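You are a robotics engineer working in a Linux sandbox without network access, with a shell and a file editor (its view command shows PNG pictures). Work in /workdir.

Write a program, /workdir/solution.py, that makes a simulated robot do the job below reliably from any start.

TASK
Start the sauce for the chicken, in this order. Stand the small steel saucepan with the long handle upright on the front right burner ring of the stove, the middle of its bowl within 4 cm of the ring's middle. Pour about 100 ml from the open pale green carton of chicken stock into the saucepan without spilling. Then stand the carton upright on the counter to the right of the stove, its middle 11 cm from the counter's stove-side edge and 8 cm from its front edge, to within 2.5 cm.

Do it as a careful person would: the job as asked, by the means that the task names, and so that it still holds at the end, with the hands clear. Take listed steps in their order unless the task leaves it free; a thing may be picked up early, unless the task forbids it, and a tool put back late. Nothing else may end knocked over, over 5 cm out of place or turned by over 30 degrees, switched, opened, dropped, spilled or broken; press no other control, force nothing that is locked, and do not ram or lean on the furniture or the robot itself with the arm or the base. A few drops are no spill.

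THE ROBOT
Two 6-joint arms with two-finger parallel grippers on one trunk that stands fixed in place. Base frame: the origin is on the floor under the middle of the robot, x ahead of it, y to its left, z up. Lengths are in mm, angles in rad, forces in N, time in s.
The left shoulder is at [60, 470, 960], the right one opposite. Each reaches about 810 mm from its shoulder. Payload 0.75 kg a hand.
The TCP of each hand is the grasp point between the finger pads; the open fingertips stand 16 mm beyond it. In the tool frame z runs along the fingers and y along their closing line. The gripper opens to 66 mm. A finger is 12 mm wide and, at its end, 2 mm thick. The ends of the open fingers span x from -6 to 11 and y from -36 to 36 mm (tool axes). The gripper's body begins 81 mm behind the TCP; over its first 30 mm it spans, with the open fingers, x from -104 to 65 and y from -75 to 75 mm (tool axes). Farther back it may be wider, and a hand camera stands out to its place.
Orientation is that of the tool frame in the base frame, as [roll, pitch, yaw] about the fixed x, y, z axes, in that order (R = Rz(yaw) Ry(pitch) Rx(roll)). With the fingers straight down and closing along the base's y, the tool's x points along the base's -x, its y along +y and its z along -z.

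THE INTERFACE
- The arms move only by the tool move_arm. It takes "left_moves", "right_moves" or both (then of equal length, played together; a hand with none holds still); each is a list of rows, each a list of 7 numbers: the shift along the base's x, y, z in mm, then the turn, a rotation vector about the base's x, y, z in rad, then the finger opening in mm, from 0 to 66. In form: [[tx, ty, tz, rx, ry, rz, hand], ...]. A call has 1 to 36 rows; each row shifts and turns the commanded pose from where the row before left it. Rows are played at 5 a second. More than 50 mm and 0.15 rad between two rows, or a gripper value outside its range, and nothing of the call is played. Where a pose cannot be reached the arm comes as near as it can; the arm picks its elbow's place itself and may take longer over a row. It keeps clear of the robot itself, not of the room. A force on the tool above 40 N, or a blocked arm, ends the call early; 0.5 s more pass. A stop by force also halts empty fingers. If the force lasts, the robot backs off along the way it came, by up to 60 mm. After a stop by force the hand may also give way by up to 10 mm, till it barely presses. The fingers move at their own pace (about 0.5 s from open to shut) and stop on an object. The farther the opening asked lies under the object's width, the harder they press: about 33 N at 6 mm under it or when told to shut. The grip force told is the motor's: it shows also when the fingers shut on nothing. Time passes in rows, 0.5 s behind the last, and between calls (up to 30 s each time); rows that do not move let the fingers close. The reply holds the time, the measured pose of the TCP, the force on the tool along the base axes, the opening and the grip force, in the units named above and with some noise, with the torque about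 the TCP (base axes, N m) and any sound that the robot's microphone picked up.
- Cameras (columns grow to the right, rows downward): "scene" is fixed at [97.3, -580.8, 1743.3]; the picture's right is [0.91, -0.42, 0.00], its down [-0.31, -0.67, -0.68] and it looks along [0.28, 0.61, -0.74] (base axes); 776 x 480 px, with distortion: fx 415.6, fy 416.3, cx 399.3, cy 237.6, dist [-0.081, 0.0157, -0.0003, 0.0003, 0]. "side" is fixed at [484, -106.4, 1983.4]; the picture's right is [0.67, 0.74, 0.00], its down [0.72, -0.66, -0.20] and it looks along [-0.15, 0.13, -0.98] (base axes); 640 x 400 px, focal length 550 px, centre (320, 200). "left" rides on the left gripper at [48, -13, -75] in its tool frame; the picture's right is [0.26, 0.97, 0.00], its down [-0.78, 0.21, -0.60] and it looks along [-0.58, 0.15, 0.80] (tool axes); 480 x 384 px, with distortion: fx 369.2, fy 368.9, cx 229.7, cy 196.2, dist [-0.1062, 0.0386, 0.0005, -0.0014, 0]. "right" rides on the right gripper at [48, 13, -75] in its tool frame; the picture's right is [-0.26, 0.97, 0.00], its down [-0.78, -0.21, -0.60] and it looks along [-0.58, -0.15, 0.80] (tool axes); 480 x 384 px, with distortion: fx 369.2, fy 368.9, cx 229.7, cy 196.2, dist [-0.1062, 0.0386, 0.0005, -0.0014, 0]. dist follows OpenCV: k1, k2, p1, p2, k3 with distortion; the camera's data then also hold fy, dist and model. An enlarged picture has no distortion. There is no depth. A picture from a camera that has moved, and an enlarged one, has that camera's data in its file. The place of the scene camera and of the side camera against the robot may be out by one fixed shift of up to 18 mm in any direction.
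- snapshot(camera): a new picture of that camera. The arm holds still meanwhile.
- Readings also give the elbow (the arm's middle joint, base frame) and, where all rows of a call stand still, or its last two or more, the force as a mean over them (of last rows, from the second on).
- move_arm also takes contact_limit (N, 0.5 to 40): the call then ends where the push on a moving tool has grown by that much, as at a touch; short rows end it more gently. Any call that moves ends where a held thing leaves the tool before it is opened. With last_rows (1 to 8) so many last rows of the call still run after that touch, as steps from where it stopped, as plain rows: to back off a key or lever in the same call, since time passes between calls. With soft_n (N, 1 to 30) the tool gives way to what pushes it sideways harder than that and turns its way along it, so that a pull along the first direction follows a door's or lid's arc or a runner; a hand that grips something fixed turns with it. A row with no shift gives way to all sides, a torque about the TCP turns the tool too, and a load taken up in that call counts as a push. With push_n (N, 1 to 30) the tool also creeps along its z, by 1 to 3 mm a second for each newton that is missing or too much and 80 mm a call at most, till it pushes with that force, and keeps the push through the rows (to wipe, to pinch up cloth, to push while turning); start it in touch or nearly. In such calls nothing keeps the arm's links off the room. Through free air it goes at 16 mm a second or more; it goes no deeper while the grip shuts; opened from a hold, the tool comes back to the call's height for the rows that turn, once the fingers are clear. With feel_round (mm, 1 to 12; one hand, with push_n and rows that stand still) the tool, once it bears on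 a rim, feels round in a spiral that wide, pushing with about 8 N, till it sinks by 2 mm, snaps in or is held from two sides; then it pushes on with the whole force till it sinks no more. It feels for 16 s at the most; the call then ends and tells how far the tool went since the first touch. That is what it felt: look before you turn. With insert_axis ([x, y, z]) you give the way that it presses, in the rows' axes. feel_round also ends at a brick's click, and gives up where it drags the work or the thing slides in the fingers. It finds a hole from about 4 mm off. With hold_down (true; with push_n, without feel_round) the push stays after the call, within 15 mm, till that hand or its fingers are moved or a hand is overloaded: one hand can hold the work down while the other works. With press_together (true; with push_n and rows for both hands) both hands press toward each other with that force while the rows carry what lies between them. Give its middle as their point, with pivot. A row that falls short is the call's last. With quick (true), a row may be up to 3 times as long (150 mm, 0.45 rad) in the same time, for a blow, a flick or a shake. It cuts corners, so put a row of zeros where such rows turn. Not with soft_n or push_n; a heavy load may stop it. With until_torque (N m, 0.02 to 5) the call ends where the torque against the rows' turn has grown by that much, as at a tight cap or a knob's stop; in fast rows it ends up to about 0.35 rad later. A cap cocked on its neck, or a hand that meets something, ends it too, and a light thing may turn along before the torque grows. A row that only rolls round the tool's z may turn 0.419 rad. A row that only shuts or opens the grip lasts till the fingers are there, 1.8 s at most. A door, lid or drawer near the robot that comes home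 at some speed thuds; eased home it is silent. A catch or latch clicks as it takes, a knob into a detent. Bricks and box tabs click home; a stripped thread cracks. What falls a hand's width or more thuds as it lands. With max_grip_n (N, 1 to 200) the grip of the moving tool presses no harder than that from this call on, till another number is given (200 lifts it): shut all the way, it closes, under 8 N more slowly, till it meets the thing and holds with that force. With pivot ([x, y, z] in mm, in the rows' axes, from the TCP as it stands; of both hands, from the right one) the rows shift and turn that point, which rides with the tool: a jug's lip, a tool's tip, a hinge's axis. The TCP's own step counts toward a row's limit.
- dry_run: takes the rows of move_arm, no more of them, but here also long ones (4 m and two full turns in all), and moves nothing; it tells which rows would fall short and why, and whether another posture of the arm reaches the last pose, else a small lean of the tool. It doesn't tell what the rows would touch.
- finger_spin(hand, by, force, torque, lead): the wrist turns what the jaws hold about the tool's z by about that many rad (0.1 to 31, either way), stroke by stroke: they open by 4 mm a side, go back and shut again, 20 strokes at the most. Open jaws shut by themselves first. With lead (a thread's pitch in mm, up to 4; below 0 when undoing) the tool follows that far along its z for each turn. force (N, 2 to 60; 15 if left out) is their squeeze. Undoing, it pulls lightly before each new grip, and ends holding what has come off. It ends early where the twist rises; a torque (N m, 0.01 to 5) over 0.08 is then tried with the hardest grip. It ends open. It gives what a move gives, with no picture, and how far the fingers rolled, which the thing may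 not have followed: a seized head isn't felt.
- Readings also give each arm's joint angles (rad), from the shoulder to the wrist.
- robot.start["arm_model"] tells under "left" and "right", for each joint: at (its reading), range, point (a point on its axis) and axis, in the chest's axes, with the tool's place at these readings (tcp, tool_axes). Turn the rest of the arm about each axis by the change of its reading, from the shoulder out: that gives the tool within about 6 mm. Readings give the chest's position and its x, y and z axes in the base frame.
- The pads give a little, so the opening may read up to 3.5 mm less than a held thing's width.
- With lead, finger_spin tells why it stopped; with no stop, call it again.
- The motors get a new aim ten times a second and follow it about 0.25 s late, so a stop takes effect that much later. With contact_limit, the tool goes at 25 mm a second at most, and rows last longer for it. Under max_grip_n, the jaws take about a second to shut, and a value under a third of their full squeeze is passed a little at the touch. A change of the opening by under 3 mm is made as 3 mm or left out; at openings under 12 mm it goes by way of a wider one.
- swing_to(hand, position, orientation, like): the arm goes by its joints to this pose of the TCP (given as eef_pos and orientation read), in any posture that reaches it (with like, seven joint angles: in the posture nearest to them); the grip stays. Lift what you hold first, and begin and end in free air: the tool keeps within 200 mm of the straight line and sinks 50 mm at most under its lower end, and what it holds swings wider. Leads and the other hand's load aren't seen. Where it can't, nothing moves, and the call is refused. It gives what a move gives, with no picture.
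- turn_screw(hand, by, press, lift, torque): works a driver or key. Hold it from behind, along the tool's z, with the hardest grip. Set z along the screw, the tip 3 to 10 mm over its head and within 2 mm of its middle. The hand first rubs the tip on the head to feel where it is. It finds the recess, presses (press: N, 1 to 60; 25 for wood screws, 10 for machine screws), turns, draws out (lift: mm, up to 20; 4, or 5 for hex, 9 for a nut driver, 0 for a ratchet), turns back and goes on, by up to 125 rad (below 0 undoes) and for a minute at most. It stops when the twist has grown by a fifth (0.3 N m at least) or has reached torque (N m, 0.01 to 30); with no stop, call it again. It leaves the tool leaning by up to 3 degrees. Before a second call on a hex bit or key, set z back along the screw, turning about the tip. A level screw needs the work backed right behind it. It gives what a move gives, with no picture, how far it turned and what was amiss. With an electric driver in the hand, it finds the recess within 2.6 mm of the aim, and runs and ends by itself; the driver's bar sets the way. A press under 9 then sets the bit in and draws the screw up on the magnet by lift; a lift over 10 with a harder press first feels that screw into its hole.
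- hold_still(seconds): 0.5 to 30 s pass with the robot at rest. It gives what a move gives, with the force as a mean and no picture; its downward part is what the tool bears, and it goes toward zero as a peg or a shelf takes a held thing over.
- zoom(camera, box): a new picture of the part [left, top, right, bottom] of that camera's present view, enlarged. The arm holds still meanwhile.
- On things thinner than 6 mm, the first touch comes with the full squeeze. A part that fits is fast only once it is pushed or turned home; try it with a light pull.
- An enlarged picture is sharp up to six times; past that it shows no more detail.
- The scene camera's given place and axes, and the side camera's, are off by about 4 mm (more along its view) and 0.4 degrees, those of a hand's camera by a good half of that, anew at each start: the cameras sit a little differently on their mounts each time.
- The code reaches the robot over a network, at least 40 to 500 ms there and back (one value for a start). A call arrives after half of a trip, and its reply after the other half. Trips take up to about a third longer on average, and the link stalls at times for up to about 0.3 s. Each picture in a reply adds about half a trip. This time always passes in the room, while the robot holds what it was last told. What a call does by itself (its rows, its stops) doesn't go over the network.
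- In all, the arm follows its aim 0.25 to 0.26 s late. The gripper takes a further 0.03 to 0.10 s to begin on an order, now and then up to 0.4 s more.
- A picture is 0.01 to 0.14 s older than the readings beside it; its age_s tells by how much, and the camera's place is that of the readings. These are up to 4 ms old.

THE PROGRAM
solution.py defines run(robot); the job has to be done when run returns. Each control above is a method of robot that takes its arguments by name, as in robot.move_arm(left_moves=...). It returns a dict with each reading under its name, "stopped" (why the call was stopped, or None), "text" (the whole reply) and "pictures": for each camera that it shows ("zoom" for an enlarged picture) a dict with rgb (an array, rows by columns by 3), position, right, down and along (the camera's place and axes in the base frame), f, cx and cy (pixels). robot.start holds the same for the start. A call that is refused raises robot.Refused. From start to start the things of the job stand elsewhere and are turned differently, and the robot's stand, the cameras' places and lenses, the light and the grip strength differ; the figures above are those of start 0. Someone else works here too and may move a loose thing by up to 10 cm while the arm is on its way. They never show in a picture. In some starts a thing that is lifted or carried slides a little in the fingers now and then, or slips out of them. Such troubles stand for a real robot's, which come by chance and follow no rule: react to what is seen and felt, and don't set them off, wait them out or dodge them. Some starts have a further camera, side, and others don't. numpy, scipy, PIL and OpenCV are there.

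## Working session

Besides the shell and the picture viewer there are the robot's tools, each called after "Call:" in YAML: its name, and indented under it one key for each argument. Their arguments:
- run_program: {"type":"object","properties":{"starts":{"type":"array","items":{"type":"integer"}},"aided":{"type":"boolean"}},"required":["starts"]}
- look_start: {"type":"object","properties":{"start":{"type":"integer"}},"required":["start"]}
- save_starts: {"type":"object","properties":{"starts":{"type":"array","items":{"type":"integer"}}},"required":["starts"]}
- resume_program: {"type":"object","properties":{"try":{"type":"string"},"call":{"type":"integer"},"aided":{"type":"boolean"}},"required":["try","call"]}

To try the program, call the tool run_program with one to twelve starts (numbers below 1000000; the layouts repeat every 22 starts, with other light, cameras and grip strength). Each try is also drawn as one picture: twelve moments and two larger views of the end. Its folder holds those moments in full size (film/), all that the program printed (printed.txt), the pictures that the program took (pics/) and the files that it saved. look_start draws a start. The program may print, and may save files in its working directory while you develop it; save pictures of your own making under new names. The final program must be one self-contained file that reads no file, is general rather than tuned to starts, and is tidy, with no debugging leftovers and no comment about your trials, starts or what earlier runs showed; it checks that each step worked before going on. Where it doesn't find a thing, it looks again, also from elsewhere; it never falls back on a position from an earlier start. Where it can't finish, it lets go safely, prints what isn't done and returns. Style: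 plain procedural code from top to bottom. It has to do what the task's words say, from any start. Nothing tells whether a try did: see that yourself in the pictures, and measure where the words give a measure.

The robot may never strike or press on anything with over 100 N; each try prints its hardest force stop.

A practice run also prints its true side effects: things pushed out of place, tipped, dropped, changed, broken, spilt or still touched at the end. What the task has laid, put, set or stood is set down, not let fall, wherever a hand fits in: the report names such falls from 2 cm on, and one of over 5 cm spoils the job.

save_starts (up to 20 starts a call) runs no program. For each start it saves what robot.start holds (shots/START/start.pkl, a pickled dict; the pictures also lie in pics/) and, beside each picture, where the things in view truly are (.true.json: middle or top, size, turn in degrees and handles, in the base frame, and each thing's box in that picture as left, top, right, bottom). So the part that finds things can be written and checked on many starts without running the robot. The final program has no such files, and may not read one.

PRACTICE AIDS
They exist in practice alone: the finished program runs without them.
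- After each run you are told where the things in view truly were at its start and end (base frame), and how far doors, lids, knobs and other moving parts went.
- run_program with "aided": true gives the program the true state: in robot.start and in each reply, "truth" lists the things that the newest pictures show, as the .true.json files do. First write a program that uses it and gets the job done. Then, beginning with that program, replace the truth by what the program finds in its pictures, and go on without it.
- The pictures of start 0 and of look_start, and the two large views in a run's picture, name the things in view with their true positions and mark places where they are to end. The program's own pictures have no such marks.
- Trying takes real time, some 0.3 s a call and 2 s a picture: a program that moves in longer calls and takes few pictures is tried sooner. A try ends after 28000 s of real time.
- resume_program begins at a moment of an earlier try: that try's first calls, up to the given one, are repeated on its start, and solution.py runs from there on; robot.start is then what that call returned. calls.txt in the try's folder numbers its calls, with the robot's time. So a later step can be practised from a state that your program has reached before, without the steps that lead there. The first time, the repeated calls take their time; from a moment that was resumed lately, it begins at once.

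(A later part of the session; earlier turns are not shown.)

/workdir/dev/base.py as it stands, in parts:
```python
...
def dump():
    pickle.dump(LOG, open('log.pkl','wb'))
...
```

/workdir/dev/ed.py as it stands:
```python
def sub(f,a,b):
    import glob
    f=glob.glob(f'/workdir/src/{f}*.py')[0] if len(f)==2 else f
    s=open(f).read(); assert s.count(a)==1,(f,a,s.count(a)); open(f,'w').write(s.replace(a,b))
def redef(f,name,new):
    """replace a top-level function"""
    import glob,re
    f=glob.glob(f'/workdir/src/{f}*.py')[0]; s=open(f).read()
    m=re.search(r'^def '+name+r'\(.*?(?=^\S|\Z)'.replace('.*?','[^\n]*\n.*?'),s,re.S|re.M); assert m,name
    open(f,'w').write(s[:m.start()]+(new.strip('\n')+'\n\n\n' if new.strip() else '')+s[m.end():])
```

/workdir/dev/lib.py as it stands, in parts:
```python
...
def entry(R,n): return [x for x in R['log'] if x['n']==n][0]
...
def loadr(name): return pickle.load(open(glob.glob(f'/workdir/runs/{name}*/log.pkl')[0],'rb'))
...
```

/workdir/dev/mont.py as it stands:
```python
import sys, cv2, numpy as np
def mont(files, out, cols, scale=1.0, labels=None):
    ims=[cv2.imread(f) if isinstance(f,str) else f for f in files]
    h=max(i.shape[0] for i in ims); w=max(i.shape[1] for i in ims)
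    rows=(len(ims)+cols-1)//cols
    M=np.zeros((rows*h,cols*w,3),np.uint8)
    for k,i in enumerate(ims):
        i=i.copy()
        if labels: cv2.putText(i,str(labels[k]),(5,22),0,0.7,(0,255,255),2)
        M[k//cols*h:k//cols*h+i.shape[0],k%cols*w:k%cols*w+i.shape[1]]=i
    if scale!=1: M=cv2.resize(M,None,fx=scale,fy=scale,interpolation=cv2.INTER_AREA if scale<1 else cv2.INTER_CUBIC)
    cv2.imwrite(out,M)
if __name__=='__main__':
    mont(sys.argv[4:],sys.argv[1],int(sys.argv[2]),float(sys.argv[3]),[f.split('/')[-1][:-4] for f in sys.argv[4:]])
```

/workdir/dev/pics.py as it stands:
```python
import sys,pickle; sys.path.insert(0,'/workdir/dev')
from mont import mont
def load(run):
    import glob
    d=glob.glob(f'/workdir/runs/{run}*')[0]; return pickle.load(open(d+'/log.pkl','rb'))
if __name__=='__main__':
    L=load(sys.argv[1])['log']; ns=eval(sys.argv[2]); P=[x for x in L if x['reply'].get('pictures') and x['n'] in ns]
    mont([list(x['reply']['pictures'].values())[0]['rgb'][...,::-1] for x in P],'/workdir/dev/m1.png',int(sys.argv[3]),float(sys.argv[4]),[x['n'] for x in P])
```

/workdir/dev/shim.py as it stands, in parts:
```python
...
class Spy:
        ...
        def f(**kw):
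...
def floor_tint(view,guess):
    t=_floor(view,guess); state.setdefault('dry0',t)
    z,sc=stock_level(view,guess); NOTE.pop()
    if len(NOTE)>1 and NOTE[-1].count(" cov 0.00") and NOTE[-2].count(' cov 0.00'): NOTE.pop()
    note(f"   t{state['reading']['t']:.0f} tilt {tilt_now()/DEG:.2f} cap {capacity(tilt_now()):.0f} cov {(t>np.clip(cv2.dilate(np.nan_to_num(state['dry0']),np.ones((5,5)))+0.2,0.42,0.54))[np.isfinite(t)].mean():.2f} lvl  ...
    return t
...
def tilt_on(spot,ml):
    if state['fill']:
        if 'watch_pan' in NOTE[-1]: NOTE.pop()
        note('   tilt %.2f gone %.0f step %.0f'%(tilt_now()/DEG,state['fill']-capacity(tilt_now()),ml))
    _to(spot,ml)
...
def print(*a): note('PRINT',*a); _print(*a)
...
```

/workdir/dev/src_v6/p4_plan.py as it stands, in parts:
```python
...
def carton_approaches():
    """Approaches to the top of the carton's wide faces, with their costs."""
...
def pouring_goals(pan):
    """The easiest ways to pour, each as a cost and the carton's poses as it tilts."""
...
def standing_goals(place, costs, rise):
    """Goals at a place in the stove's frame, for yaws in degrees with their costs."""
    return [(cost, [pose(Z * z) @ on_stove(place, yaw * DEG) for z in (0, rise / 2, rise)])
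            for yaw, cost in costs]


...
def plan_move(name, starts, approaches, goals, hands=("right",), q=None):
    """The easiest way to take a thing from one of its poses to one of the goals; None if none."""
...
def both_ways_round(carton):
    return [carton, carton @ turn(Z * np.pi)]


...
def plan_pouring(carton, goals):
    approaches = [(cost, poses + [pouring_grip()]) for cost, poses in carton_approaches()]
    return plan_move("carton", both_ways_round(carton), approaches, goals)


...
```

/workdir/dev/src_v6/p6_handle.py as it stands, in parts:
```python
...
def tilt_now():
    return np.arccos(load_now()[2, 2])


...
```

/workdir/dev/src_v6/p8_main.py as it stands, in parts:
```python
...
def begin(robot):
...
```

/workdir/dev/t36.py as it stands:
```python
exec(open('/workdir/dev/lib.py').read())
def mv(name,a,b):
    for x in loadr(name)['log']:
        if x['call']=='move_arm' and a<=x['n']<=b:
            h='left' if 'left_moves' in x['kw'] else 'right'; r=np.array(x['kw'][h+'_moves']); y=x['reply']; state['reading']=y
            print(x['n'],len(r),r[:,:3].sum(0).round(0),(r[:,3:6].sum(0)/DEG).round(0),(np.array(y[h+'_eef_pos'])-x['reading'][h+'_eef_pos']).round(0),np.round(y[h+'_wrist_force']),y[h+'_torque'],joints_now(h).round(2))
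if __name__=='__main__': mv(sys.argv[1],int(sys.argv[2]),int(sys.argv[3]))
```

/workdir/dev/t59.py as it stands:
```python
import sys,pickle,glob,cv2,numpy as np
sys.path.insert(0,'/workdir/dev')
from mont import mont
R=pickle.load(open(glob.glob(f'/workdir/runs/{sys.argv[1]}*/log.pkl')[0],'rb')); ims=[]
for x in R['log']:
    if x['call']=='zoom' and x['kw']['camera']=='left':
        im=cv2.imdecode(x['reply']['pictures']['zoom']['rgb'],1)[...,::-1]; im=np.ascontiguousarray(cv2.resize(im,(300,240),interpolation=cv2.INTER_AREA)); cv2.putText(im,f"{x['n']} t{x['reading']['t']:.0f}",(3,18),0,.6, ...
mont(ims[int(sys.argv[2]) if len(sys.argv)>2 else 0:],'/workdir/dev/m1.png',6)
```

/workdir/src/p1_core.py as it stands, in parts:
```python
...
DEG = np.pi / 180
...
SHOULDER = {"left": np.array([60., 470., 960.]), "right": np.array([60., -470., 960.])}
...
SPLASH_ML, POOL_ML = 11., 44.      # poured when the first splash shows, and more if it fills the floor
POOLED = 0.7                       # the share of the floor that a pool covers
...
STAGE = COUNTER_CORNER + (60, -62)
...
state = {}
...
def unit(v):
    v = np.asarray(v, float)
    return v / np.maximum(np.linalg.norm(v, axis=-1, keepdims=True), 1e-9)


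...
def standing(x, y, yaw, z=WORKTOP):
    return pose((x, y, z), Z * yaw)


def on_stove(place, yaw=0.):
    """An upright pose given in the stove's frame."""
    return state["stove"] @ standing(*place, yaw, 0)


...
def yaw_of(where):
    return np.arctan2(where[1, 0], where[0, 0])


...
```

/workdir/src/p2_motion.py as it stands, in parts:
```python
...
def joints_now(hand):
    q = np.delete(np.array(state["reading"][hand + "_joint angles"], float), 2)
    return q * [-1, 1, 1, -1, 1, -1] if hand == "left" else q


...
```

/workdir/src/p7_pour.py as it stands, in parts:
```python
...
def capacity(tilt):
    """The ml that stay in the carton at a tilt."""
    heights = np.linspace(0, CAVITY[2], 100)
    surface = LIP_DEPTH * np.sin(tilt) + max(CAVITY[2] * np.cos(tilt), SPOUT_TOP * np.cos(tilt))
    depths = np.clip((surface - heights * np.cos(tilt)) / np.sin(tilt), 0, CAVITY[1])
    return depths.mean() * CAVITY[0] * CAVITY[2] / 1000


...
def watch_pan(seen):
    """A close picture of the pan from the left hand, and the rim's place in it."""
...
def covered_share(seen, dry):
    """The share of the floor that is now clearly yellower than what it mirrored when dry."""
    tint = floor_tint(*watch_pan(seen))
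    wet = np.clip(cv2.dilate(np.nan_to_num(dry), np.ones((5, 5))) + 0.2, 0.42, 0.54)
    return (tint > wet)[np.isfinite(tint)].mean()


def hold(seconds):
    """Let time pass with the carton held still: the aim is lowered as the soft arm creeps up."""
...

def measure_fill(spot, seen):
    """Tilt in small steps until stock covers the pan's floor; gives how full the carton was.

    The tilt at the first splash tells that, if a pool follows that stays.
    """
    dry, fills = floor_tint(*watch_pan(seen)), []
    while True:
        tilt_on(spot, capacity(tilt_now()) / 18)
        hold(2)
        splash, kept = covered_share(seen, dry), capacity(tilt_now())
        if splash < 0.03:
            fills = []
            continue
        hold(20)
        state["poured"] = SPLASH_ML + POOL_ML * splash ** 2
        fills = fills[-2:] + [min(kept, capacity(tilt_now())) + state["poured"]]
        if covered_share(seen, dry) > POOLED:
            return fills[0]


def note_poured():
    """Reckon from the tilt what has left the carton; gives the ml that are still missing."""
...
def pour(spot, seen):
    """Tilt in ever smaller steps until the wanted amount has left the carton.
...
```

```bash
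cd /workdir && export OMP_NUM_THREADS=1 && cat > /tmp/ed3.py <<'EOF'
exec(open('/workdir/dev/ed.py').read())
redef('p4','plan_carton_to_stage','''
def plan_carton_to_stage(goals):
    """To a pose at the counter's corner from which the carton can be taken for pouring.

    That should hold even if it comes to stand a little turned. Its present yaw has not served.
    """
    yaws = np.arange(-36, 73, 12)
    pours = [plan_pouring(on_stove(STAGE, yaw * DEG), goals) for yaw in yaws]
    costs = np.convolve([pour["cost"] if pour else 12 for pour in pours], np.ones(3) / 3, "valid")
    costs += 1.5 * (np.abs(np.sin(yaws[1:-1] * DEG - yaw_of(state["carton"]))) < 0.2)
    choices = [(yaw, cost) for yaw, cost, pour in zip(yaws[1:], costs, pours[1:]) if pour]
    return plan_move("carton", both_ways_round(state["carton"]), carton_approaches(),
                     standing_goals(STAGE, choices, 55))
''')
EOF
python3 /tmp/ed3.py; grep "   t[0-9]\|tilt .*gone\|AUDIT\|SLID" runs/023_start87/notes.txt | cut -c1-130; grep -B3 -A4 "STOP" runs/023_start57/notes.txt runs/023_start80/notes.txt -h | cut -c1-200; python3 dev/t61.py 023_start; cp dev/m1.png dev/m2.png; python3 dev/t59.py 023_start87 -18
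```

```text
178    t298 tilt 43.88 cap 783 cov 0.00 lvl 7.2 0.46 rim 0.96 prev 0 lip [-20.6 -49.6 200.8]
254    t402 tilt 88.95 cap 319 cov 0.03 lvl 6.4 0.27 rim 0.95 prev 0 lip [-22.8 -28.4 158.3]
263    t422 tilt 88.97 cap 319 cov 0.01 lvl 6.2 0.30 rim 0.95 prev 11 lip [-22.6 -28.8 155.1]
267    t428 tilt 89.77 cap 300 cov 0.35 lvl 6.2 0.30 rim 0.95 prev 11 lip [-23.4 -27.2 153.2]
276    t448 tilt 89.91 cap 296 cov 0.21 lvl 6.4 0.29 rim 0.91 prev 17 lip [-24.1 -27.3 149. ]
280    t453 tilt 90.76 cap 278 cov 0.70 lvl 6.6 0.37 rim 0.95 prev 17 lip [-23.4 -26.5 154.5]
290    t475 tilt 90.55 cap 283 cov 0.82 lvl 6.4 0.50 rim 0.94 prev 33 lip [-23.  -27.7 152.4]
290    tilt 90.55 gone 47 step 24
295    t482 tilt 91.34 cap 267 cov 1.00 lvl 8.8 0.32 rim 0.98 prev 47 lip [-22.8 -27.3 156.3]
295    tilt 91.34 gone 63 step 18
300    t490 tilt 92.68 cap 239 cov 1.00 lvl 9.0 0.16 rim 0.96 prev 63 lip [-23.  -28.5 154. ]
300    tilt 92.68 gone 90 step 5
308    t504 tilt 92.69 cap 239 cov 1.00 lvl 9.6 0.17 rim 0.97 prev 90 lip [-23.5 -27.4 156.5]
308    tilt 92.69 gone 90 step 5
316    t518 tilt 93.10 cap 231 cov 1.00 lvl 10.2 0.18 rim 0.97 prev 90 lip [-23.6 -27.3 155.7]
345 AUDIT level 10.6 0.22 est 99 fill 329.66970797200753
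30    line_up right pan err [-8.1 -6.6 -1.4] 0.2 [ 2.1  0.6 -0.1] sh 0.83
35    line_up right pan err [-8.4 -5.3 -2.2] 0.2 [ 2.1  0.8 -0.1] sh 0.76
43   held [122.    0.9  73.3] 12.7 bias [-4.5 -0.8]
44 STOP stopped in row 4 (right hand): the force on the tool passed its limit at 40 N (the readings are from after the stop); the commanded pose is now the measured one
71   down from [-0.3  0.9 28.4] to [5.3 0.9 5.6] tilt 1.2
77    fit_pan scene pan err [-7.5 -3.7  6.1] -0.4 [-0.1  0.   0. ] sh 0.69 mark 1.10
78    fit_pan scene pan err [-7.5 -3.6  6. ] -0.4 [-0.1  0.   0. ] sh 0.71 mark 1.12
79    fit_pan scene pan err [-30.5 249.    2.3] -68.9 [-0.  0.  0.] sh 0.55 mark 0.68
--
24    line_up right pan err [-2.8 -5.5 -1.8] 0.7 [0.3 0.9 0.1] sh 0.66
27    line_up right pan err [-2.5 -4.6 -2.2] 0.7 [0.6 0.8 0.1] sh 0.80
34   held [121.3   0.1  75. ] 13.1 bias [ 3.6 -0.6]
38 STOP stopped in row 3 (right hand): the force on the tool passed its limit at 40 N (the readings are from after the stop); the commanded pose is now the measured one
38 PRINT Trouble: the pan met something on its way.
45   down from [-50.4 167.3  18.2] to [-48.2 171.4   1.1] tilt 0.4
51    fit_pan scene pan err [-11.   -6.7   4.5] -0.6 [-0.   0.1  0. ] sh 0.71 mark 1.17
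52    fit_pan scene pan err [-13.4  -8.2   5.9] -0.6 [-0.1  0.1  0. ] sh 0.70 mark 1.16
```

View /workdir/dev/m2.png

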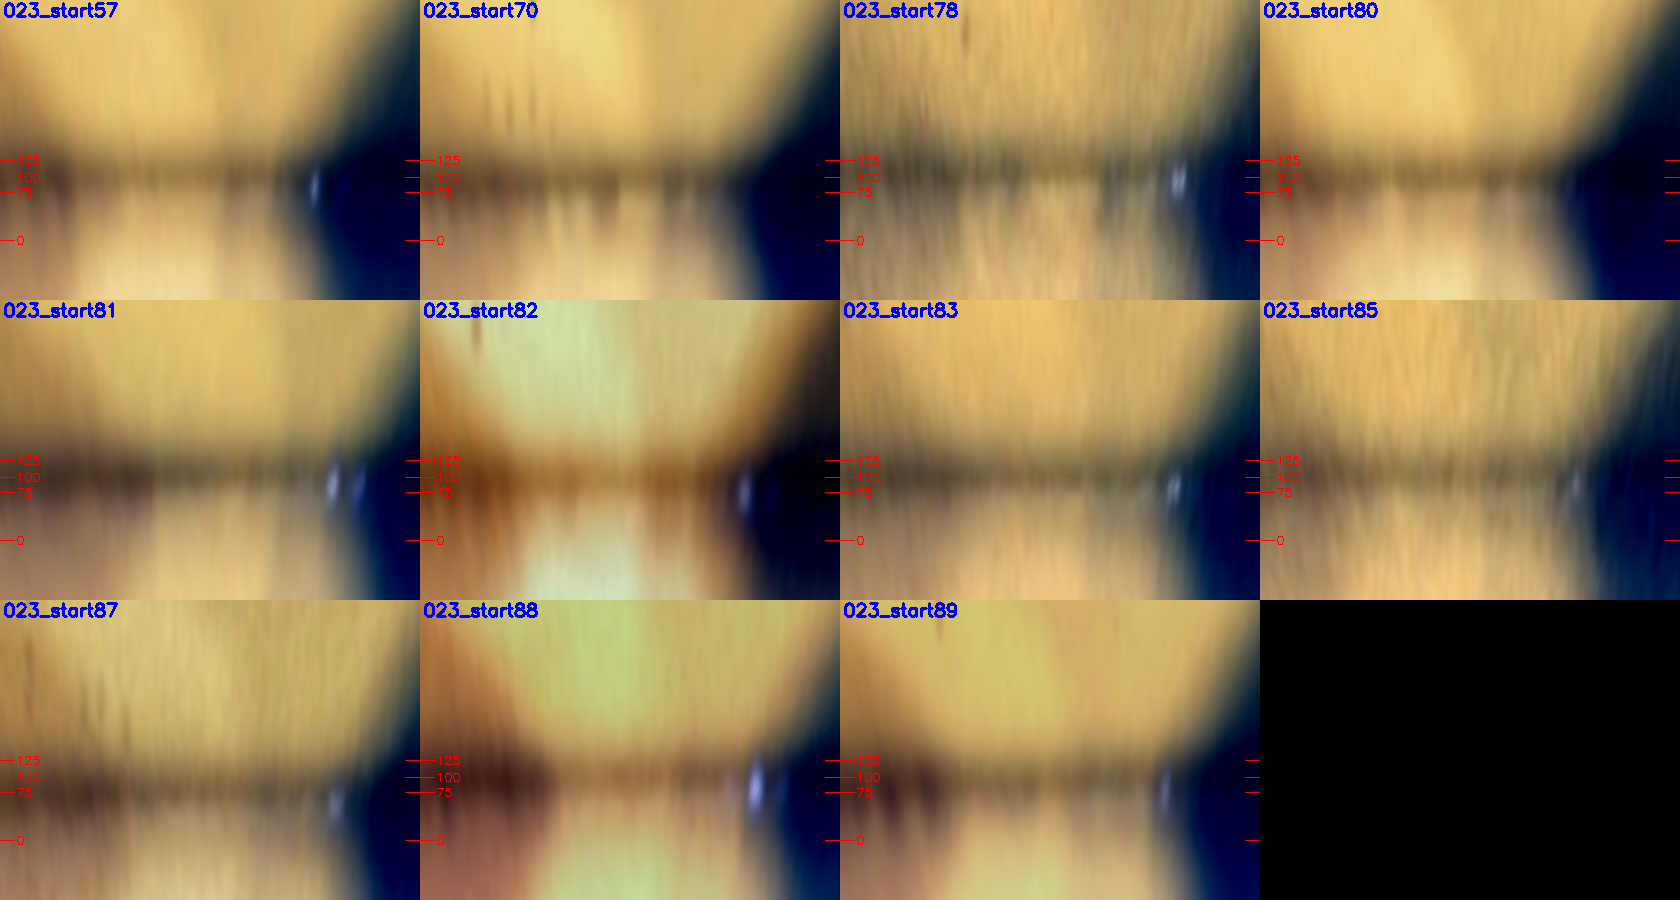

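View /workdir/dev/m1.png

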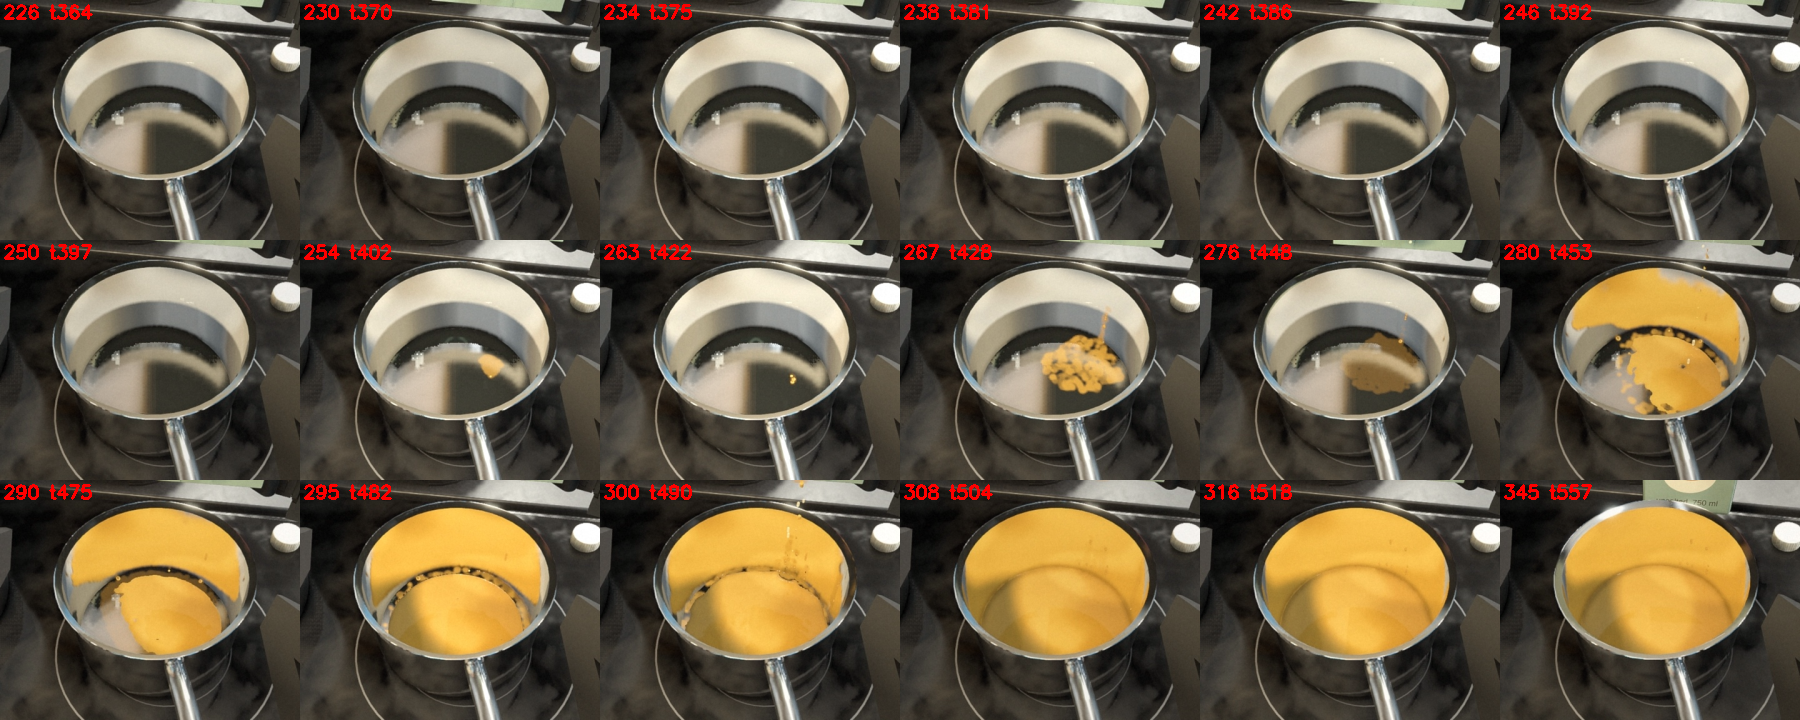

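```bash
cd /workdir && cat > dev/t64.py <<'EOF'
import glob,re,os,numpy as np,pickle
rows=[]
for d in sorted(glob.glob('/workdir/runs/019_*')+glob.glob('/workdir/runs/020_*')+glob.glob('/workdir/runs/02[2-9]_*')):
    nm=os.path.basename(d)
    if nm in('020_start57','020_start85') or not os.path.exists(d+'/notes.txt'): continue
    s=open(d+'/notes.txt').read(); a=re.findall(r'AUDIT level ([\d.]+) ([\d.]+) est (\d+) fill ([\d.]+)',s)
    if len(a)!=1: continue
    lvl,sc,est,fill=map(float,a[0]); true=fill+((lvl-5.8)*15.5-est)
    head=s.split(' gone ')[0]
    obs=[tuple(map(float,m)) for m in re.findall(r't(\d+) tilt ([\d.]+) cap (\d+) cov ([\d.]+) .*? prev (\d+)',head)]
    steps=[]
    for o,p in zip(obs,obs[1:]):
        if 18<p[0]-o[0]<26 and o[3]>=0.03: steps.append((min(o[2],p[2]),o[3],p[3]))
    rows.append((nm,true,fill,steps))
    print(nm,f'{lvl:4.1f} err {fill-true:5.1f}',' | '.join(f'{true-c:4.0f} {a:.2f} {b:.2f}' for c,a,b in steps))
pickle.dump(rows,open('/workdir/dev/fills.pkl','wb'))
EOF
python3 dev/t64.py
```

```text
019_start49 12.4 err   1.7   16 0.38 0.54 |   28 0.65 0.21 |   46 0.99 1.00
019_start55 13.0 err -10.6   26 0.32 0.43 |   45 0.90 1.00
019_start57 11.8 err   5.0   11 0.34 0.49 |   19 0.64 0.84
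019_start62 11.8 err   3.0    8 0.10 0.04 |   32 0.62 1.00
019_start63 13.2 err -10.7   31 0.45 0.75
019_start64 13.0 err  -3.6   18 0.25 0.37 |   31 0.57 0.62 |   42 0.90 1.00
019_start66 12.2 err   6.8    6 0.18 0.36 |    8 0.48 0.12 |   36 0.85 1.00
019_start67 11.8 err   5.0   17 0.49 0.66 |   23 0.74 0.68 |   38 0.98 1.00
019_start69 13.0 err  -5.6   21 0.32 0.71
019_start74 11.4 err  10.2    5 0.28 0.02 |   17 0.42 0.75
019_start76 12.2 err   0.8   19 0.45 0.54 |   27 0.80 0.77
020_start46 12.4 err  -5.3   19 0.24 0.63 |   22 0.80 0.52 |   36 0.71 0.98
020_start49 11.8 err   3.0    9 0.13 0.23 |   21 0.29 0.63 |   32 0.89 1.00
020_start53 11.6 err   8.1    4 0.20 0.26 |   20 0.56 0.11 |   39 0.74 0.99
020_start62 12.0 err   3.9   10 0.25 0.39 |   17 0.53 0.69 |   32 0.93 1.00
020_start64 12.6 err  -4.4   16 0.13 0.59 |   37 0.73 0.88
020_start72 13.2 err  -9.7   24 0.28 0.69 |   44 0.97 1.00
020_start73 11.8 err   8.0    3 0.13 0.24 |   19 0.50 0.90
020_start74 12.4 err   2.7    8 0.05 0.04 |   27 0.49 0.79
020_start75 11.6 err  11.1    7 0.41 0.09 |   20 0.65 0.91
020_start84 12.2 err  -0.2   26 0.59 0.76
022_start85 11.2 err  18.3   -6 0.14 0.21 |    4 0.45 0.65 |   25 0.81 0.95
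023_start57 12.2 err  -2.2   15 0.23 0.22 |   19 0.64 0.50 |   38 0.77 0.94
023_start70 11.6 err   7.1    5 0.15 0.04 |   21 0.57 0.75
023_start78 12.8 err  -7.5   19 0.10 0.31 |   43 0.70 0.94
023_start80 12.0 err  -0.1   10 0.06 0.05 |   14 0.27 0.13 |   27 0.53 0.62 |   48 0.93 1.00
023_start81 12.4 err  -5.3   17 0.06 0.05 |   34 0.57 0.64 |   57 0.96 1.00
023_start82 11.6 err  15.1  -11 0.05 0.03 |   -4 0.11 0.15 |   15 0.52 0.36 |   24 0.62 0.75
023_start83 12.2 err   1.8   15 0.36 0.32 |   33 0.53 0.65 |   48 0.92 1.00
023_start85 12.4 err  -0.3   11 0.07 0.16 |   23 0.52 0.55 |   37 0.77 0.85
023_start87 10.6 err  24.6  -14 0.03 0.01 |    9 0.35 0.21 |   27 0.70 0.82
023_start88 12.0 err  -2.1   13 0.04 0.03 |   27 0.31 0.34 |   34 0.63 0.81
023_start89 11.6 err  18.1   -7 0.03 0.05 |    5 0.42 0.28 |   21 0.78 0.80
```

```bash
cd /workdir && cat > dev/t65.py <<'EOF'
import pickle,numpy as np
from scipy.optimize import least_squares
np.set_printoptions(precision=1,suppress=True,linewidth=200)
rows=pickle.load(open('/workdir/dev/fills.pkl','rb'))
new=np.array([r[0][:3]>='022' for r in rows])
def test(name,f,p0,last):
    def res(p): return np.array([np.mean([c+f(p,a,b) for c,a,b in s[-last:]])-t for _,t,_,s in rows])
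    def res2(p): return np.r_[res(p),0.05*(p-np.array(p0))]
    p=least_squares(res2,p0).x; r=res(p); print(name,last,p,'sd %.1f max %.1f'%(r.std(),abs(r).max()),'new mean %.1f'%r[new].mean())
print('now',np.std([f-t for _,t,f,_ in rows]))
for last in (1,2,3):
    test('lin a',lambda p,a,b:p[0]+p[1]*a,[5,40],last)
    test('a2',lambda p,a,b:p[0]+p[1]*a*a,[11,44],last)
    test('a b',lambda p,a,b:p[0]+p[1]*a+p[2]*b,[0,25,15],last)
    test('a2 b',lambda p,a,b:p[0]+p[1]*a*a+p[2]*b,[0,25,15],last)
    test('a b2',lambda p,a,b:p[0]+p[1]*a+p[2]*b*b,[0,25,15],last)
for p in ((0,25,17),(2,22,18),(3,20,20)):
  for last in (2,3):
    r=np.array([np.mean([c+p[0]+p[1]*a+p[2]*b for c,a,b in s[-last:]])-t for _,t,_,s in rows]); print(p,last,'%.1f %.1f'%(r.mean(),r.std()),r.min().round(),r.max().round(),r[new].mean().round(1))
EOF
python3 dev/t65.py
```

```text
now 8.39391095061367
lin a 1 [ 2.6 41.4] sd 7.0 max 14.6 new mean -1.1
a2 1 [15.9 30. ] sd 6.8 max 13.4 new mean -1.5
a b 1 [-17.6  25.   35.9] sd 6.6 max 14.6 new mean -2.1
a2 b 1 [-7.8 19.3 33.2] sd 6.5 max 13.7 new mean -2.2
a b2 1 [-2.3 24.2 21.5] sd 6.5 max 14.5 new mean -2.2
lin a 2 [ 5.1 35.7] sd 7.1 max 13.3 new mean -0.6
a2 2 [12.  34.8] sd 6.8 max 12.7 new mean -0.8
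a b 2 [-4.9 20.4 28.3] sd 6.4 max 16.3 new mean -1.1
a2 b 2 [ 0.5 22.3 24.7] sd 6.2 max 15.6 new mean -1.2
a b2 2 [-1.1 17.1 31.8] sd 6.3 max 16.5 new mean -1.7
lin a 3 [ 2.4 40.1] sd 7.0 max 13.7 new mean 0.0
a2 3 [ 9.3 40.8] sd 6.8 max 13.9 new mean 0.5
a b 3 [-4.8 20.1 29. ] sd 6.3 max 14.7 new mean -1.7
a2 b 3 [-1.3 24.2 27. ] sd 6.1 max 14.6 new mean -1.4
a b2 3 [-2.5 17.9 35.4] sd 6.1 max 14.5 new mean -2.1
(0, 25, 17) 2 0.1 6.5 -12.0 15.0 -0.8
(0, 25, 17) 3 0.1 6.4 -13.0 14.0 -0.7
(2, 22, 18) 2 1.0 6.6 -12.0 16.0 0.1
(2, 22, 18) 3 1.3 6.4 -12.0 16.0 0.4
(3, 20, 20) 2 2.2 6.5 -11.0 17.0 1.2
(3, 20, 20) 3 2.5 6.4 -11.0 17.0 1.5
```

```bash
cd /workdir && export OMP_NUM_THREADS=1 && cat > /tmp/ed4.py <<'EOF'
exec(open('/workdir/dev/ed.py').read())
redef('p7','measure_fill','''
def measure_fill(spot, seen):
    """Tilt in small steps until stock covers the pan's floor; gives how full the carton was.

    What has run out shows in how much of the floor is wet, both at once and after it has spread.
    """
    dry, fills = floor_tint(*watch_pan(seen)), []
    while True:
        tilt_on(spot, capacity(tilt_now()) / 18)
        hold(2)
        splash, kept = covered_share(seen, dry), capacity(tilt_now())
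        if splash < 0.03:
            fills = []
            continue
        hold(20)
        pool = covered_share(seen, dry)
        state["poured"] = FLOOR_ML * (splash + pool) / 2
        fills.append(min(kept, capacity(tilt_now())) + state["poured"])
        if pool > POOLED:
            return np.mean(fills[-2:])
''')
s=open('/workdir/src/p1_core.py').read()
import re
s=re.sub(r'SPLASH_ML, POOL_ML = .*\nPOOLED = .*\n','FLOOR_ML, POOLED = 41., 0.7      # what just wets the whole floor; the share that counts as a pool\n',s)
open('/workdir/src/p1_core.py','w').write(s)
EOF
python3 /tmp/ed4.py; python3 dev/t36.py 023_start80 33 45; python3 dev/t36.py 023_start57 42 48; grep "TAKE pan\|FOUND pan\|down from" runs/023_start80/notes.txt | head -6; python3 - <<'EOF'
exec(open('/workdir/dev/lib.py').read())
for nm,ns in (('023_start80',(36,37,38)),('023_start57',(43,44,45))):
    R=loadr(nm)
    for n in ns:
        x=entry(R,n); state['reading']=x['reply']; print(n,joints_now('right'),x['reply']['right_torque'])
EOF
```

```text
33 3 [-0.  0. 27.] [-0.  0. -0.] [-1.  0.  9.] [-13. -13.  -6.] [0.22, -0.13, -0.14] [ 0.87  0.73  0.98  0.56  0.5  -1.29]
34 3 [ 1. -0. 18.] [ 1. -1. -0.] [0. 3. 9.] [-9. -8. -6.] [-0.31, -0.18, -0.06] [ 0.87  0.73  0.96  0.56  0.5  -1.3 ]
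35 4 [ -7. -26.   8.] [ 1. -0. -8.] [ -4. -24.  -6.] [20. 22. -5.] [-0.23, 0.3, 0.17] [ 0.9   0.63  1.16  0.35  0.36 -1.03]
36 5 [-13. -31.  14.] [ 1. -1. -9.] [-12. -31.  11.] [16. 23. -6.] [-0.64, 0.36, -0.04] [ 0.94  0.5   1.35 -0.26  0.27 -0.36]
37 4 [-10. -25.   3.] [ 1.  0. -9.] [ -8. -23.  -3.] [ 17.  28. -12.] [0.1, 0.14, 0.32] [ 0.98  0.44  1.47 -0.87  0.32  0.33]
38 4 [ -8. -24.   6.] [  1.   0. -10.] [-4. -8. -1.] [-10. -16.  -2.] [-0.28, -0.12, -0.28] [ 0.99  0.41  1.5  -0.94  0.35  0.44]
39 1 [ 0.  0. -4.] [0. 0. 0.] [ 1.  2. -2.] [-3. -3.  2.] [-0.38, 0.25, -0.26] [ 0.99  0.42  1.5  -0.96  0.34  0.46]
40 1 [ 0.  0. -4.] [0. 0. 0.] [ 1.  1. -1.] [0. 0. 3.] [-0.29, 0.17, -0.32] [ 0.99  0.42  1.5  -0.99  0.34  0.5 ]
41 1 [ 0.  0. -4.] [0. 0. 0.] [ 0.  0. -1.] [-2.  0.  4.] [-0.19, 0.1, -0.36] [ 0.99  0.43  1.51 -1.01  0.33  0.52]
42 1 [ 0.  0. -4.] [0. 0. 0.] [-0. -1. -4.] [-0.  1.  4.] [-0.14, 0.11, -0.35] [ 0.99  0.43  1.52 -1.05  0.32  0.56]
43 1 [ 0.  0. -4.] [0. 0. 0.] [-0. -0. -5.] [-2.  1.  4.] [-0.1, 0.08, -0.36] [ 0.99  0.43  1.53 -1.08  0.32  0.6 ]
44 1 [ 0.  0. -4.] [0. 0. 0.] [ 0.  0. -5.] [-1.  1.  4.] [-0.15, 0.09, -0.33] [ 0.99  0.44  1.53 -1.11  0.31  0.62]
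45 1 [ 0.  0. -4.] [0. 0. 0.] [ 0.  0. -2.] [-0.  0.  4.] [-0.12, 0.01, -0.34] [ 0.99  0.44  1.53 -1.14  0.31  0.65]
42 3 [ 0. -0. 27.] [-0.  0.  0.] [ 0.  1. 12.] [-20. -19.  -7.] [0.17, -0.15, -0.18] [ 0.77  0.78  0.88  0.64  0.64 -1.43]
43 2 [ 0. -1. 15.] [ 1. -1.  0.] [-1.  2.  5.] [-16. -12.  -9.] [0.04, -0.37, -0.24] [ 0.77  0.78  0.86  0.64  0.65 -1.43]
44 4 [ -7. -17.  10.] [ 1. -1. -5.] [ -2. -13. -15.] [-21. -19.  -4.] [0.17, -0.29, -0.21] [ 0.78  0.72  1.01  0.61  0.55 -1.39]
45 8 [-5. -3. 24.] [ 2. -1. -1.] [-2.  0. -3.] [23. 22. -3.] [-0.09, 0.28, 0.21] [ 0.78  0.71  1.04  0.61  0.52 -1.38]
46 6 [-20. -30.  28.] [  1.  -1. -10.] [-20. -29.  22.] [21. 22. -5.] [-0.46, 0.44, 0.17] [ 0.83  0.53  1.29  0.27  0.35 -0.98]
47 4 [-15. -23.   6.] [  2.  -0. -10.] [-11. -25.   1.] [ 18.  23. -10.] [-0.56, 0.32, 0.0] [ 0.88  0.44  1.44 -0.44  0.28 -0.18]
48 4 [-17. -18.   5.] [ 1.  1. -9.] [-17. -16.   3.] [ 20.  27. -12.] [-0.12, 0.3, 0.21] [ 0.95  0.38  1.53 -0.92  0.39  0.41]
15 FOUND pan [-78.8 270.7] -93 true [-76.1 277.8]
17 TAKE pan right cost 1.9 [-0.8  0.3 -0.5] [120.9   1.4 179.1] [-0.8  0.3 -0.5] to yaw -170
45   down from [-50.4 167.3  18.2] to [-48.2 171.4   1.1] tilt 0.4
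55 FOUND pan [-33.8 173.2] -127 true [-30.6 179. ]
59 TAKE pan right cost 0.7 [-0.7  0.  -0.7] [121.5   0.  178.1] [-0.7  0.  -0.7] to yaw 170
95   down from [-0.6  1.4 28. ] to [ 1.1 -1.5 -0.3] tilt 0.6
36 [ 0.94  0.5   1.35 -0.27  0.27 -0.36] [-0.64, 0.36, -0.04]
37 [ 0.98  0.43  1.47 -0.87  0.32  0.33] [0.1, 0.14, 0.32]
38 [ 0.99  0.41  1.5  -0.94  0.35  0.44] [-0.28, -0.12, -0.28]
43 [ 0.77  0.78  0.86  0.64  0.65 -1.43] [0.04, -0.37, -0.24]
44 [ 0.78  0.72  1.01  0.61  0.55 -1.39] [0.17, -0.29, -0.21]
45 [ 0.78  0.71  1.04  0.61  0.52 -1.38] [-0.09, 0.28, 0.21]
```

```bash
cd /workdir && export OMP_NUM_THREADS=1 && cat > dev/t66.py <<'EOF'
exec(open('/workdir/dev/lib.py').read())
import json
Bs=set()
for s in range(22):
    for t in json.load(open(glob.glob(f'/workdir/shots/{s}/pics/*scene.true.json')[0])):
        if isinstance(t,dict) and t.get('name')=='front right burner': Bs.add(tuple(int(round(v)) for v in t['top'][:2]))
R=loadr('023_start77')
class Rb: start=R['start']
Bs=sorted(Bs)[int(sys.argv[1])::2]
for B in Bs:
    for pyaw in (110,190):
        begin(Rb); state['stove']=standing(*B,0); state['carton']=on_stove((-48,-231),87*DEG)
        to_arm=(SHOULDER['right']-state['stove'][:3,3])[:2]
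        state['pan']=on_stove(unit(to_arm)*np.interp(np.linalg.norm(to_arm),(740,790),(0,12)),pyaw*DEG)
        goals=pouring_goals(state['pan']); t=time.time(); p=plan_carton_to_stage(goals); t=time.time()-t
        if p is None: print(B,pyaw,'NONE'); continue
        y=yaw_of(p['ending'][0]); out=[]
        for dy,d in ((0,(0,0)),(9,(10,-10)),(-9,(10,10)),(9,(-10,10)),(-9,(-10,-10))):
            q=plan_pouring(on_stove(STAGE+d,y+dy*DEG),goals); out.append('-' if q is None else '%.1f'%q['cost'])
        print(B,pyaw,'yaw %.0f cost %.1f'%(y/DEG,p['cost']),out,'%.0fs'%t,flush=True)
EOF
(timeout 560 python3 dev/t66.py 0 > dev/o0.txt 2>&1 & timeout 560 python3 dev/t66.py 1 > dev/o1.txt 2>&1; wait); cat dev/o0.txt dev/o1.txt
```

```text
(no output)
```

```bash
cd /workdir && ls shots/0 shots/0/pics | head -20; head -c 300 shots/0/pics/*scene.true.json
```

```text
shots/0:
pics
start.pkl

shots/0/pics:
000_left.json
000_left.png
000_left.true.json
000_right.json
000_right.png
000_right.true.json
000_scene.json
000_scene.png
000_scene.true.json
000_side.json
000_side.png
000_side.true.json
{"time_s": 0.0, "things": [{"name": "small saucepan", "centre": [491.0, 181.0, 962.0], "size": [320.0, 154.0, 99.0], "yaw": -87.0, "tilt": 0, "foot_top_z": [912.0, 1011.0], "handles": [[497.0, 82.0, 997.0]], "box": [377, 160, 453, 232]}, {"name": "front right burner", "top": [510.0, 100.0, 912.0], "
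```

```bash
cd /workdir && export OMP_NUM_THREADS=1 && sed -i "s|scene.true.json')\[0\])):|scene.true.json')[0]))['things']:|" dev/t66.py && (timeout 560 python3 dev/t66.py 0 > dev/o0.txt 2>&1 & timeout 560 python3 dev/t66.py 1 > dev/o1.txt 2>&1; wait); cat dev/o0.txt dev/o1.txt
```

```text
(460, -350) 110 yaw 24 cost 5.7 ['4.8', '5.4', '5.2', '5.0', '5.2'] 29s
(460, -350) 190 NONE
(510, 50) 110 yaw 0 cost 4.3 ['2.8', '2.7', '2.8', '2.8', '2.8'] 16s
(510, 50) 190 yaw 0 cost 4.1 ['2.6', '2.7', '2.6', '2.7', '2.6'] 18s
(560, -150) 110 yaw -24 cost 5.3 ['3.5', '3.4', '3.5', '3.6', '3.5'] 21s
(560, -150) 190 yaw -24 cost 5.2 ['3.5', '3.3', '3.4', '3.6', '3.5'] 11s
(560, 50) 110 yaw -12 cost 4.6 ['2.6', '2.4', '2.6', '2.7', '2.6'] 9s
(560, 50) 190 yaw -12 cost 4.7 ['2.6', '2.7', '2.6', '2.8', '2.7'] 9s
(610, 0) 110 yaw -12 cost 5.0 ['2.6', '2.4', '2.6', '2.7', '2.6'] 11s
(610, 0) 190 yaw -12 cost 5.0 ['2.6', '2.7', '2.6', '2.8', '2.7'] 8s
(510, -100) 110 yaw -24 cost 4.8 ['3.2', '3.2', '3.2', '3.3', '3.2'] 23s
(510, -100) 190 yaw -24 cost 4.3 ['2.7', '2.7', '2.7', '2.8', '2.7'] 9s
(510, 100) 110 yaw 0 cost 4.4 ['2.4', '2.5', '2.4', '2.6', '2.4'] 11s
(510, 100) 190 yaw 0 cost 4.6 ['2.6', '2.7', '2.6', '2.7', '2.6'] 11s
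(560, -50) 110 yaw -24 cost 4.8 ['3.2', '3.2', '3.2', '3.3', '3.2'] 17s
(560, -50) 190 yaw -24 cost 4.3 ['2.7', '2.7', '2.7', '2.8', '2.7'] 9s
(560, 150) 110 yaw 0 cost 6.8 ['4.2', '4.2', '4.1', '4.0', '4.2'] 8s
(560, 150) 190 yaw 0 cost 6.8 ['4.2', '4.2', '4.1', '4.0', '4.2'] 10s
```

```bash
cd /workdir && export OMP_NUM_THREADS=1 && grep -h "TAKE pan\|FOUND pan" runs/017_start54/notes.txt runs/019_start76/notes.txt | cut -c1-120 | uniq | head -9; cat > dev/t67.py <<'EOF'
exec(open('/workdir/dev/lib.py').read())
R=loadr('023_start77')
class Rb: start=R['start']
B=(460,-350)
for pyaw in map(int,sys.argv[1:]):
    begin(Rb); state['stove']=standing(*B,0); state['carton']=on_stove((-48,-231),87*DEG)
    state['pan']=on_stove((0,0),pyaw*DEG)
    t=time.time(); goals=pouring_goals(state['pan']); t=time.time()-t
    out=[]
    for yaw in range(-36,73,12):
        q=plan_pouring(on_stove(STAGE,yaw*DEG),goals); out.append('-' if q is None else '%.1f'%q['cost'])
    print(pyaw,'%.1fs'%t,[(round(float(c),1),round(yaw_of(p[0])/DEG)) for c,p in goals],out,flush=True)
EOF
(timeout 560 python3 dev/t67.py 75 110 150 190 > dev/o0.txt 2>&1 & timeout 560 python3 dev/t67.py 90 130 170 > dev/o1.txt 2>&1; wait); cat dev/o0.txt dev/o1.txt
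```

```text
20 FOUND pan [-16.3 255.1] -93 true [-15.6 263.9]
22 TAKE pan right cost 0.5 [-0.7  0.  -0.7] [125.    0.  177.6] [-0.7  0.  -0.7] to yaw 130
33 FOUND pan [  8.4 204.7] -91 true [  8.5 212. ]
35 TAKE pan right cost 0.6 [-0.7  0.  -0.7] [125.    0.  177.6] [-0.7  0.  -0.7] to yaw 150
82 FOUND pan [ 7.6 -0.1] 152 true [11.2 -0.4]
267 FOUND pan [ 8.  -0.2] 152 true [11.2 -0.4]
21 FOUND pan [-16.9 258. ] -91 true [-15.6 263.9]
23 TAKE pan right cost 0.5 [-0.7  0.  -0.7] [125.    0.  177.6] [-0.7  0.  -0.7] to yaw 130
34 FOUND pan [-97.  225.2] -94 true [-97.1 229.8]
75 0.3s [(1.5, -24), (1.5, -18), (1.5, -30), (1.5, -36), (1.8, -12)] ['-', '6.0', '-', '5.4', '5.2', '4.8', '4.8', '4.8', '4.2', '3.9']
110 0.3s [(1.5, -24), (1.5, -18), (1.5, -30), (1.5, -36), (1.8, -12)] ['-', '6.0', '-', '5.4', '5.2', '4.8', '4.8', '4.8', '4.2', '3.9']
150 0.3s [(1.5, -24), (1.5, -18), (1.5, -30), (1.8, -12), (1.9, -36)] ['-', '6.0', '-', '5.4', '5.2', '4.8', '4.8', '4.8', '4.2', '3.9']
190 0.2s [] ['-', '-', '-', '-', '-', '-', '-', '-', '-', '-']
90 0.3s [(1.5, -24), (1.5, -18), (1.5, -30), (1.5, -36), (1.8, -12)] ['-', '6.0', '-', '5.4', '5.2', '4.8', '4.8', '4.8', '4.2', '3.9']
130 0.2s [(1.5, -24), (1.5, -18), (1.5, -30), (1.5, -36), (1.8, -12)] ['-', '6.0', '-', '5.4', '5.2', '4.8', '4.8', '4.8', '4.2', '3.9']
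170 0.2s [(1.8, -12), (2.2, -12), (2.2, -18), (2.3, -18), (2.7, -18)] ['-', '6.3', '-', '6.7', '6.7', '6.7', '6.8', '5.5', '4.5', '4.2']
```

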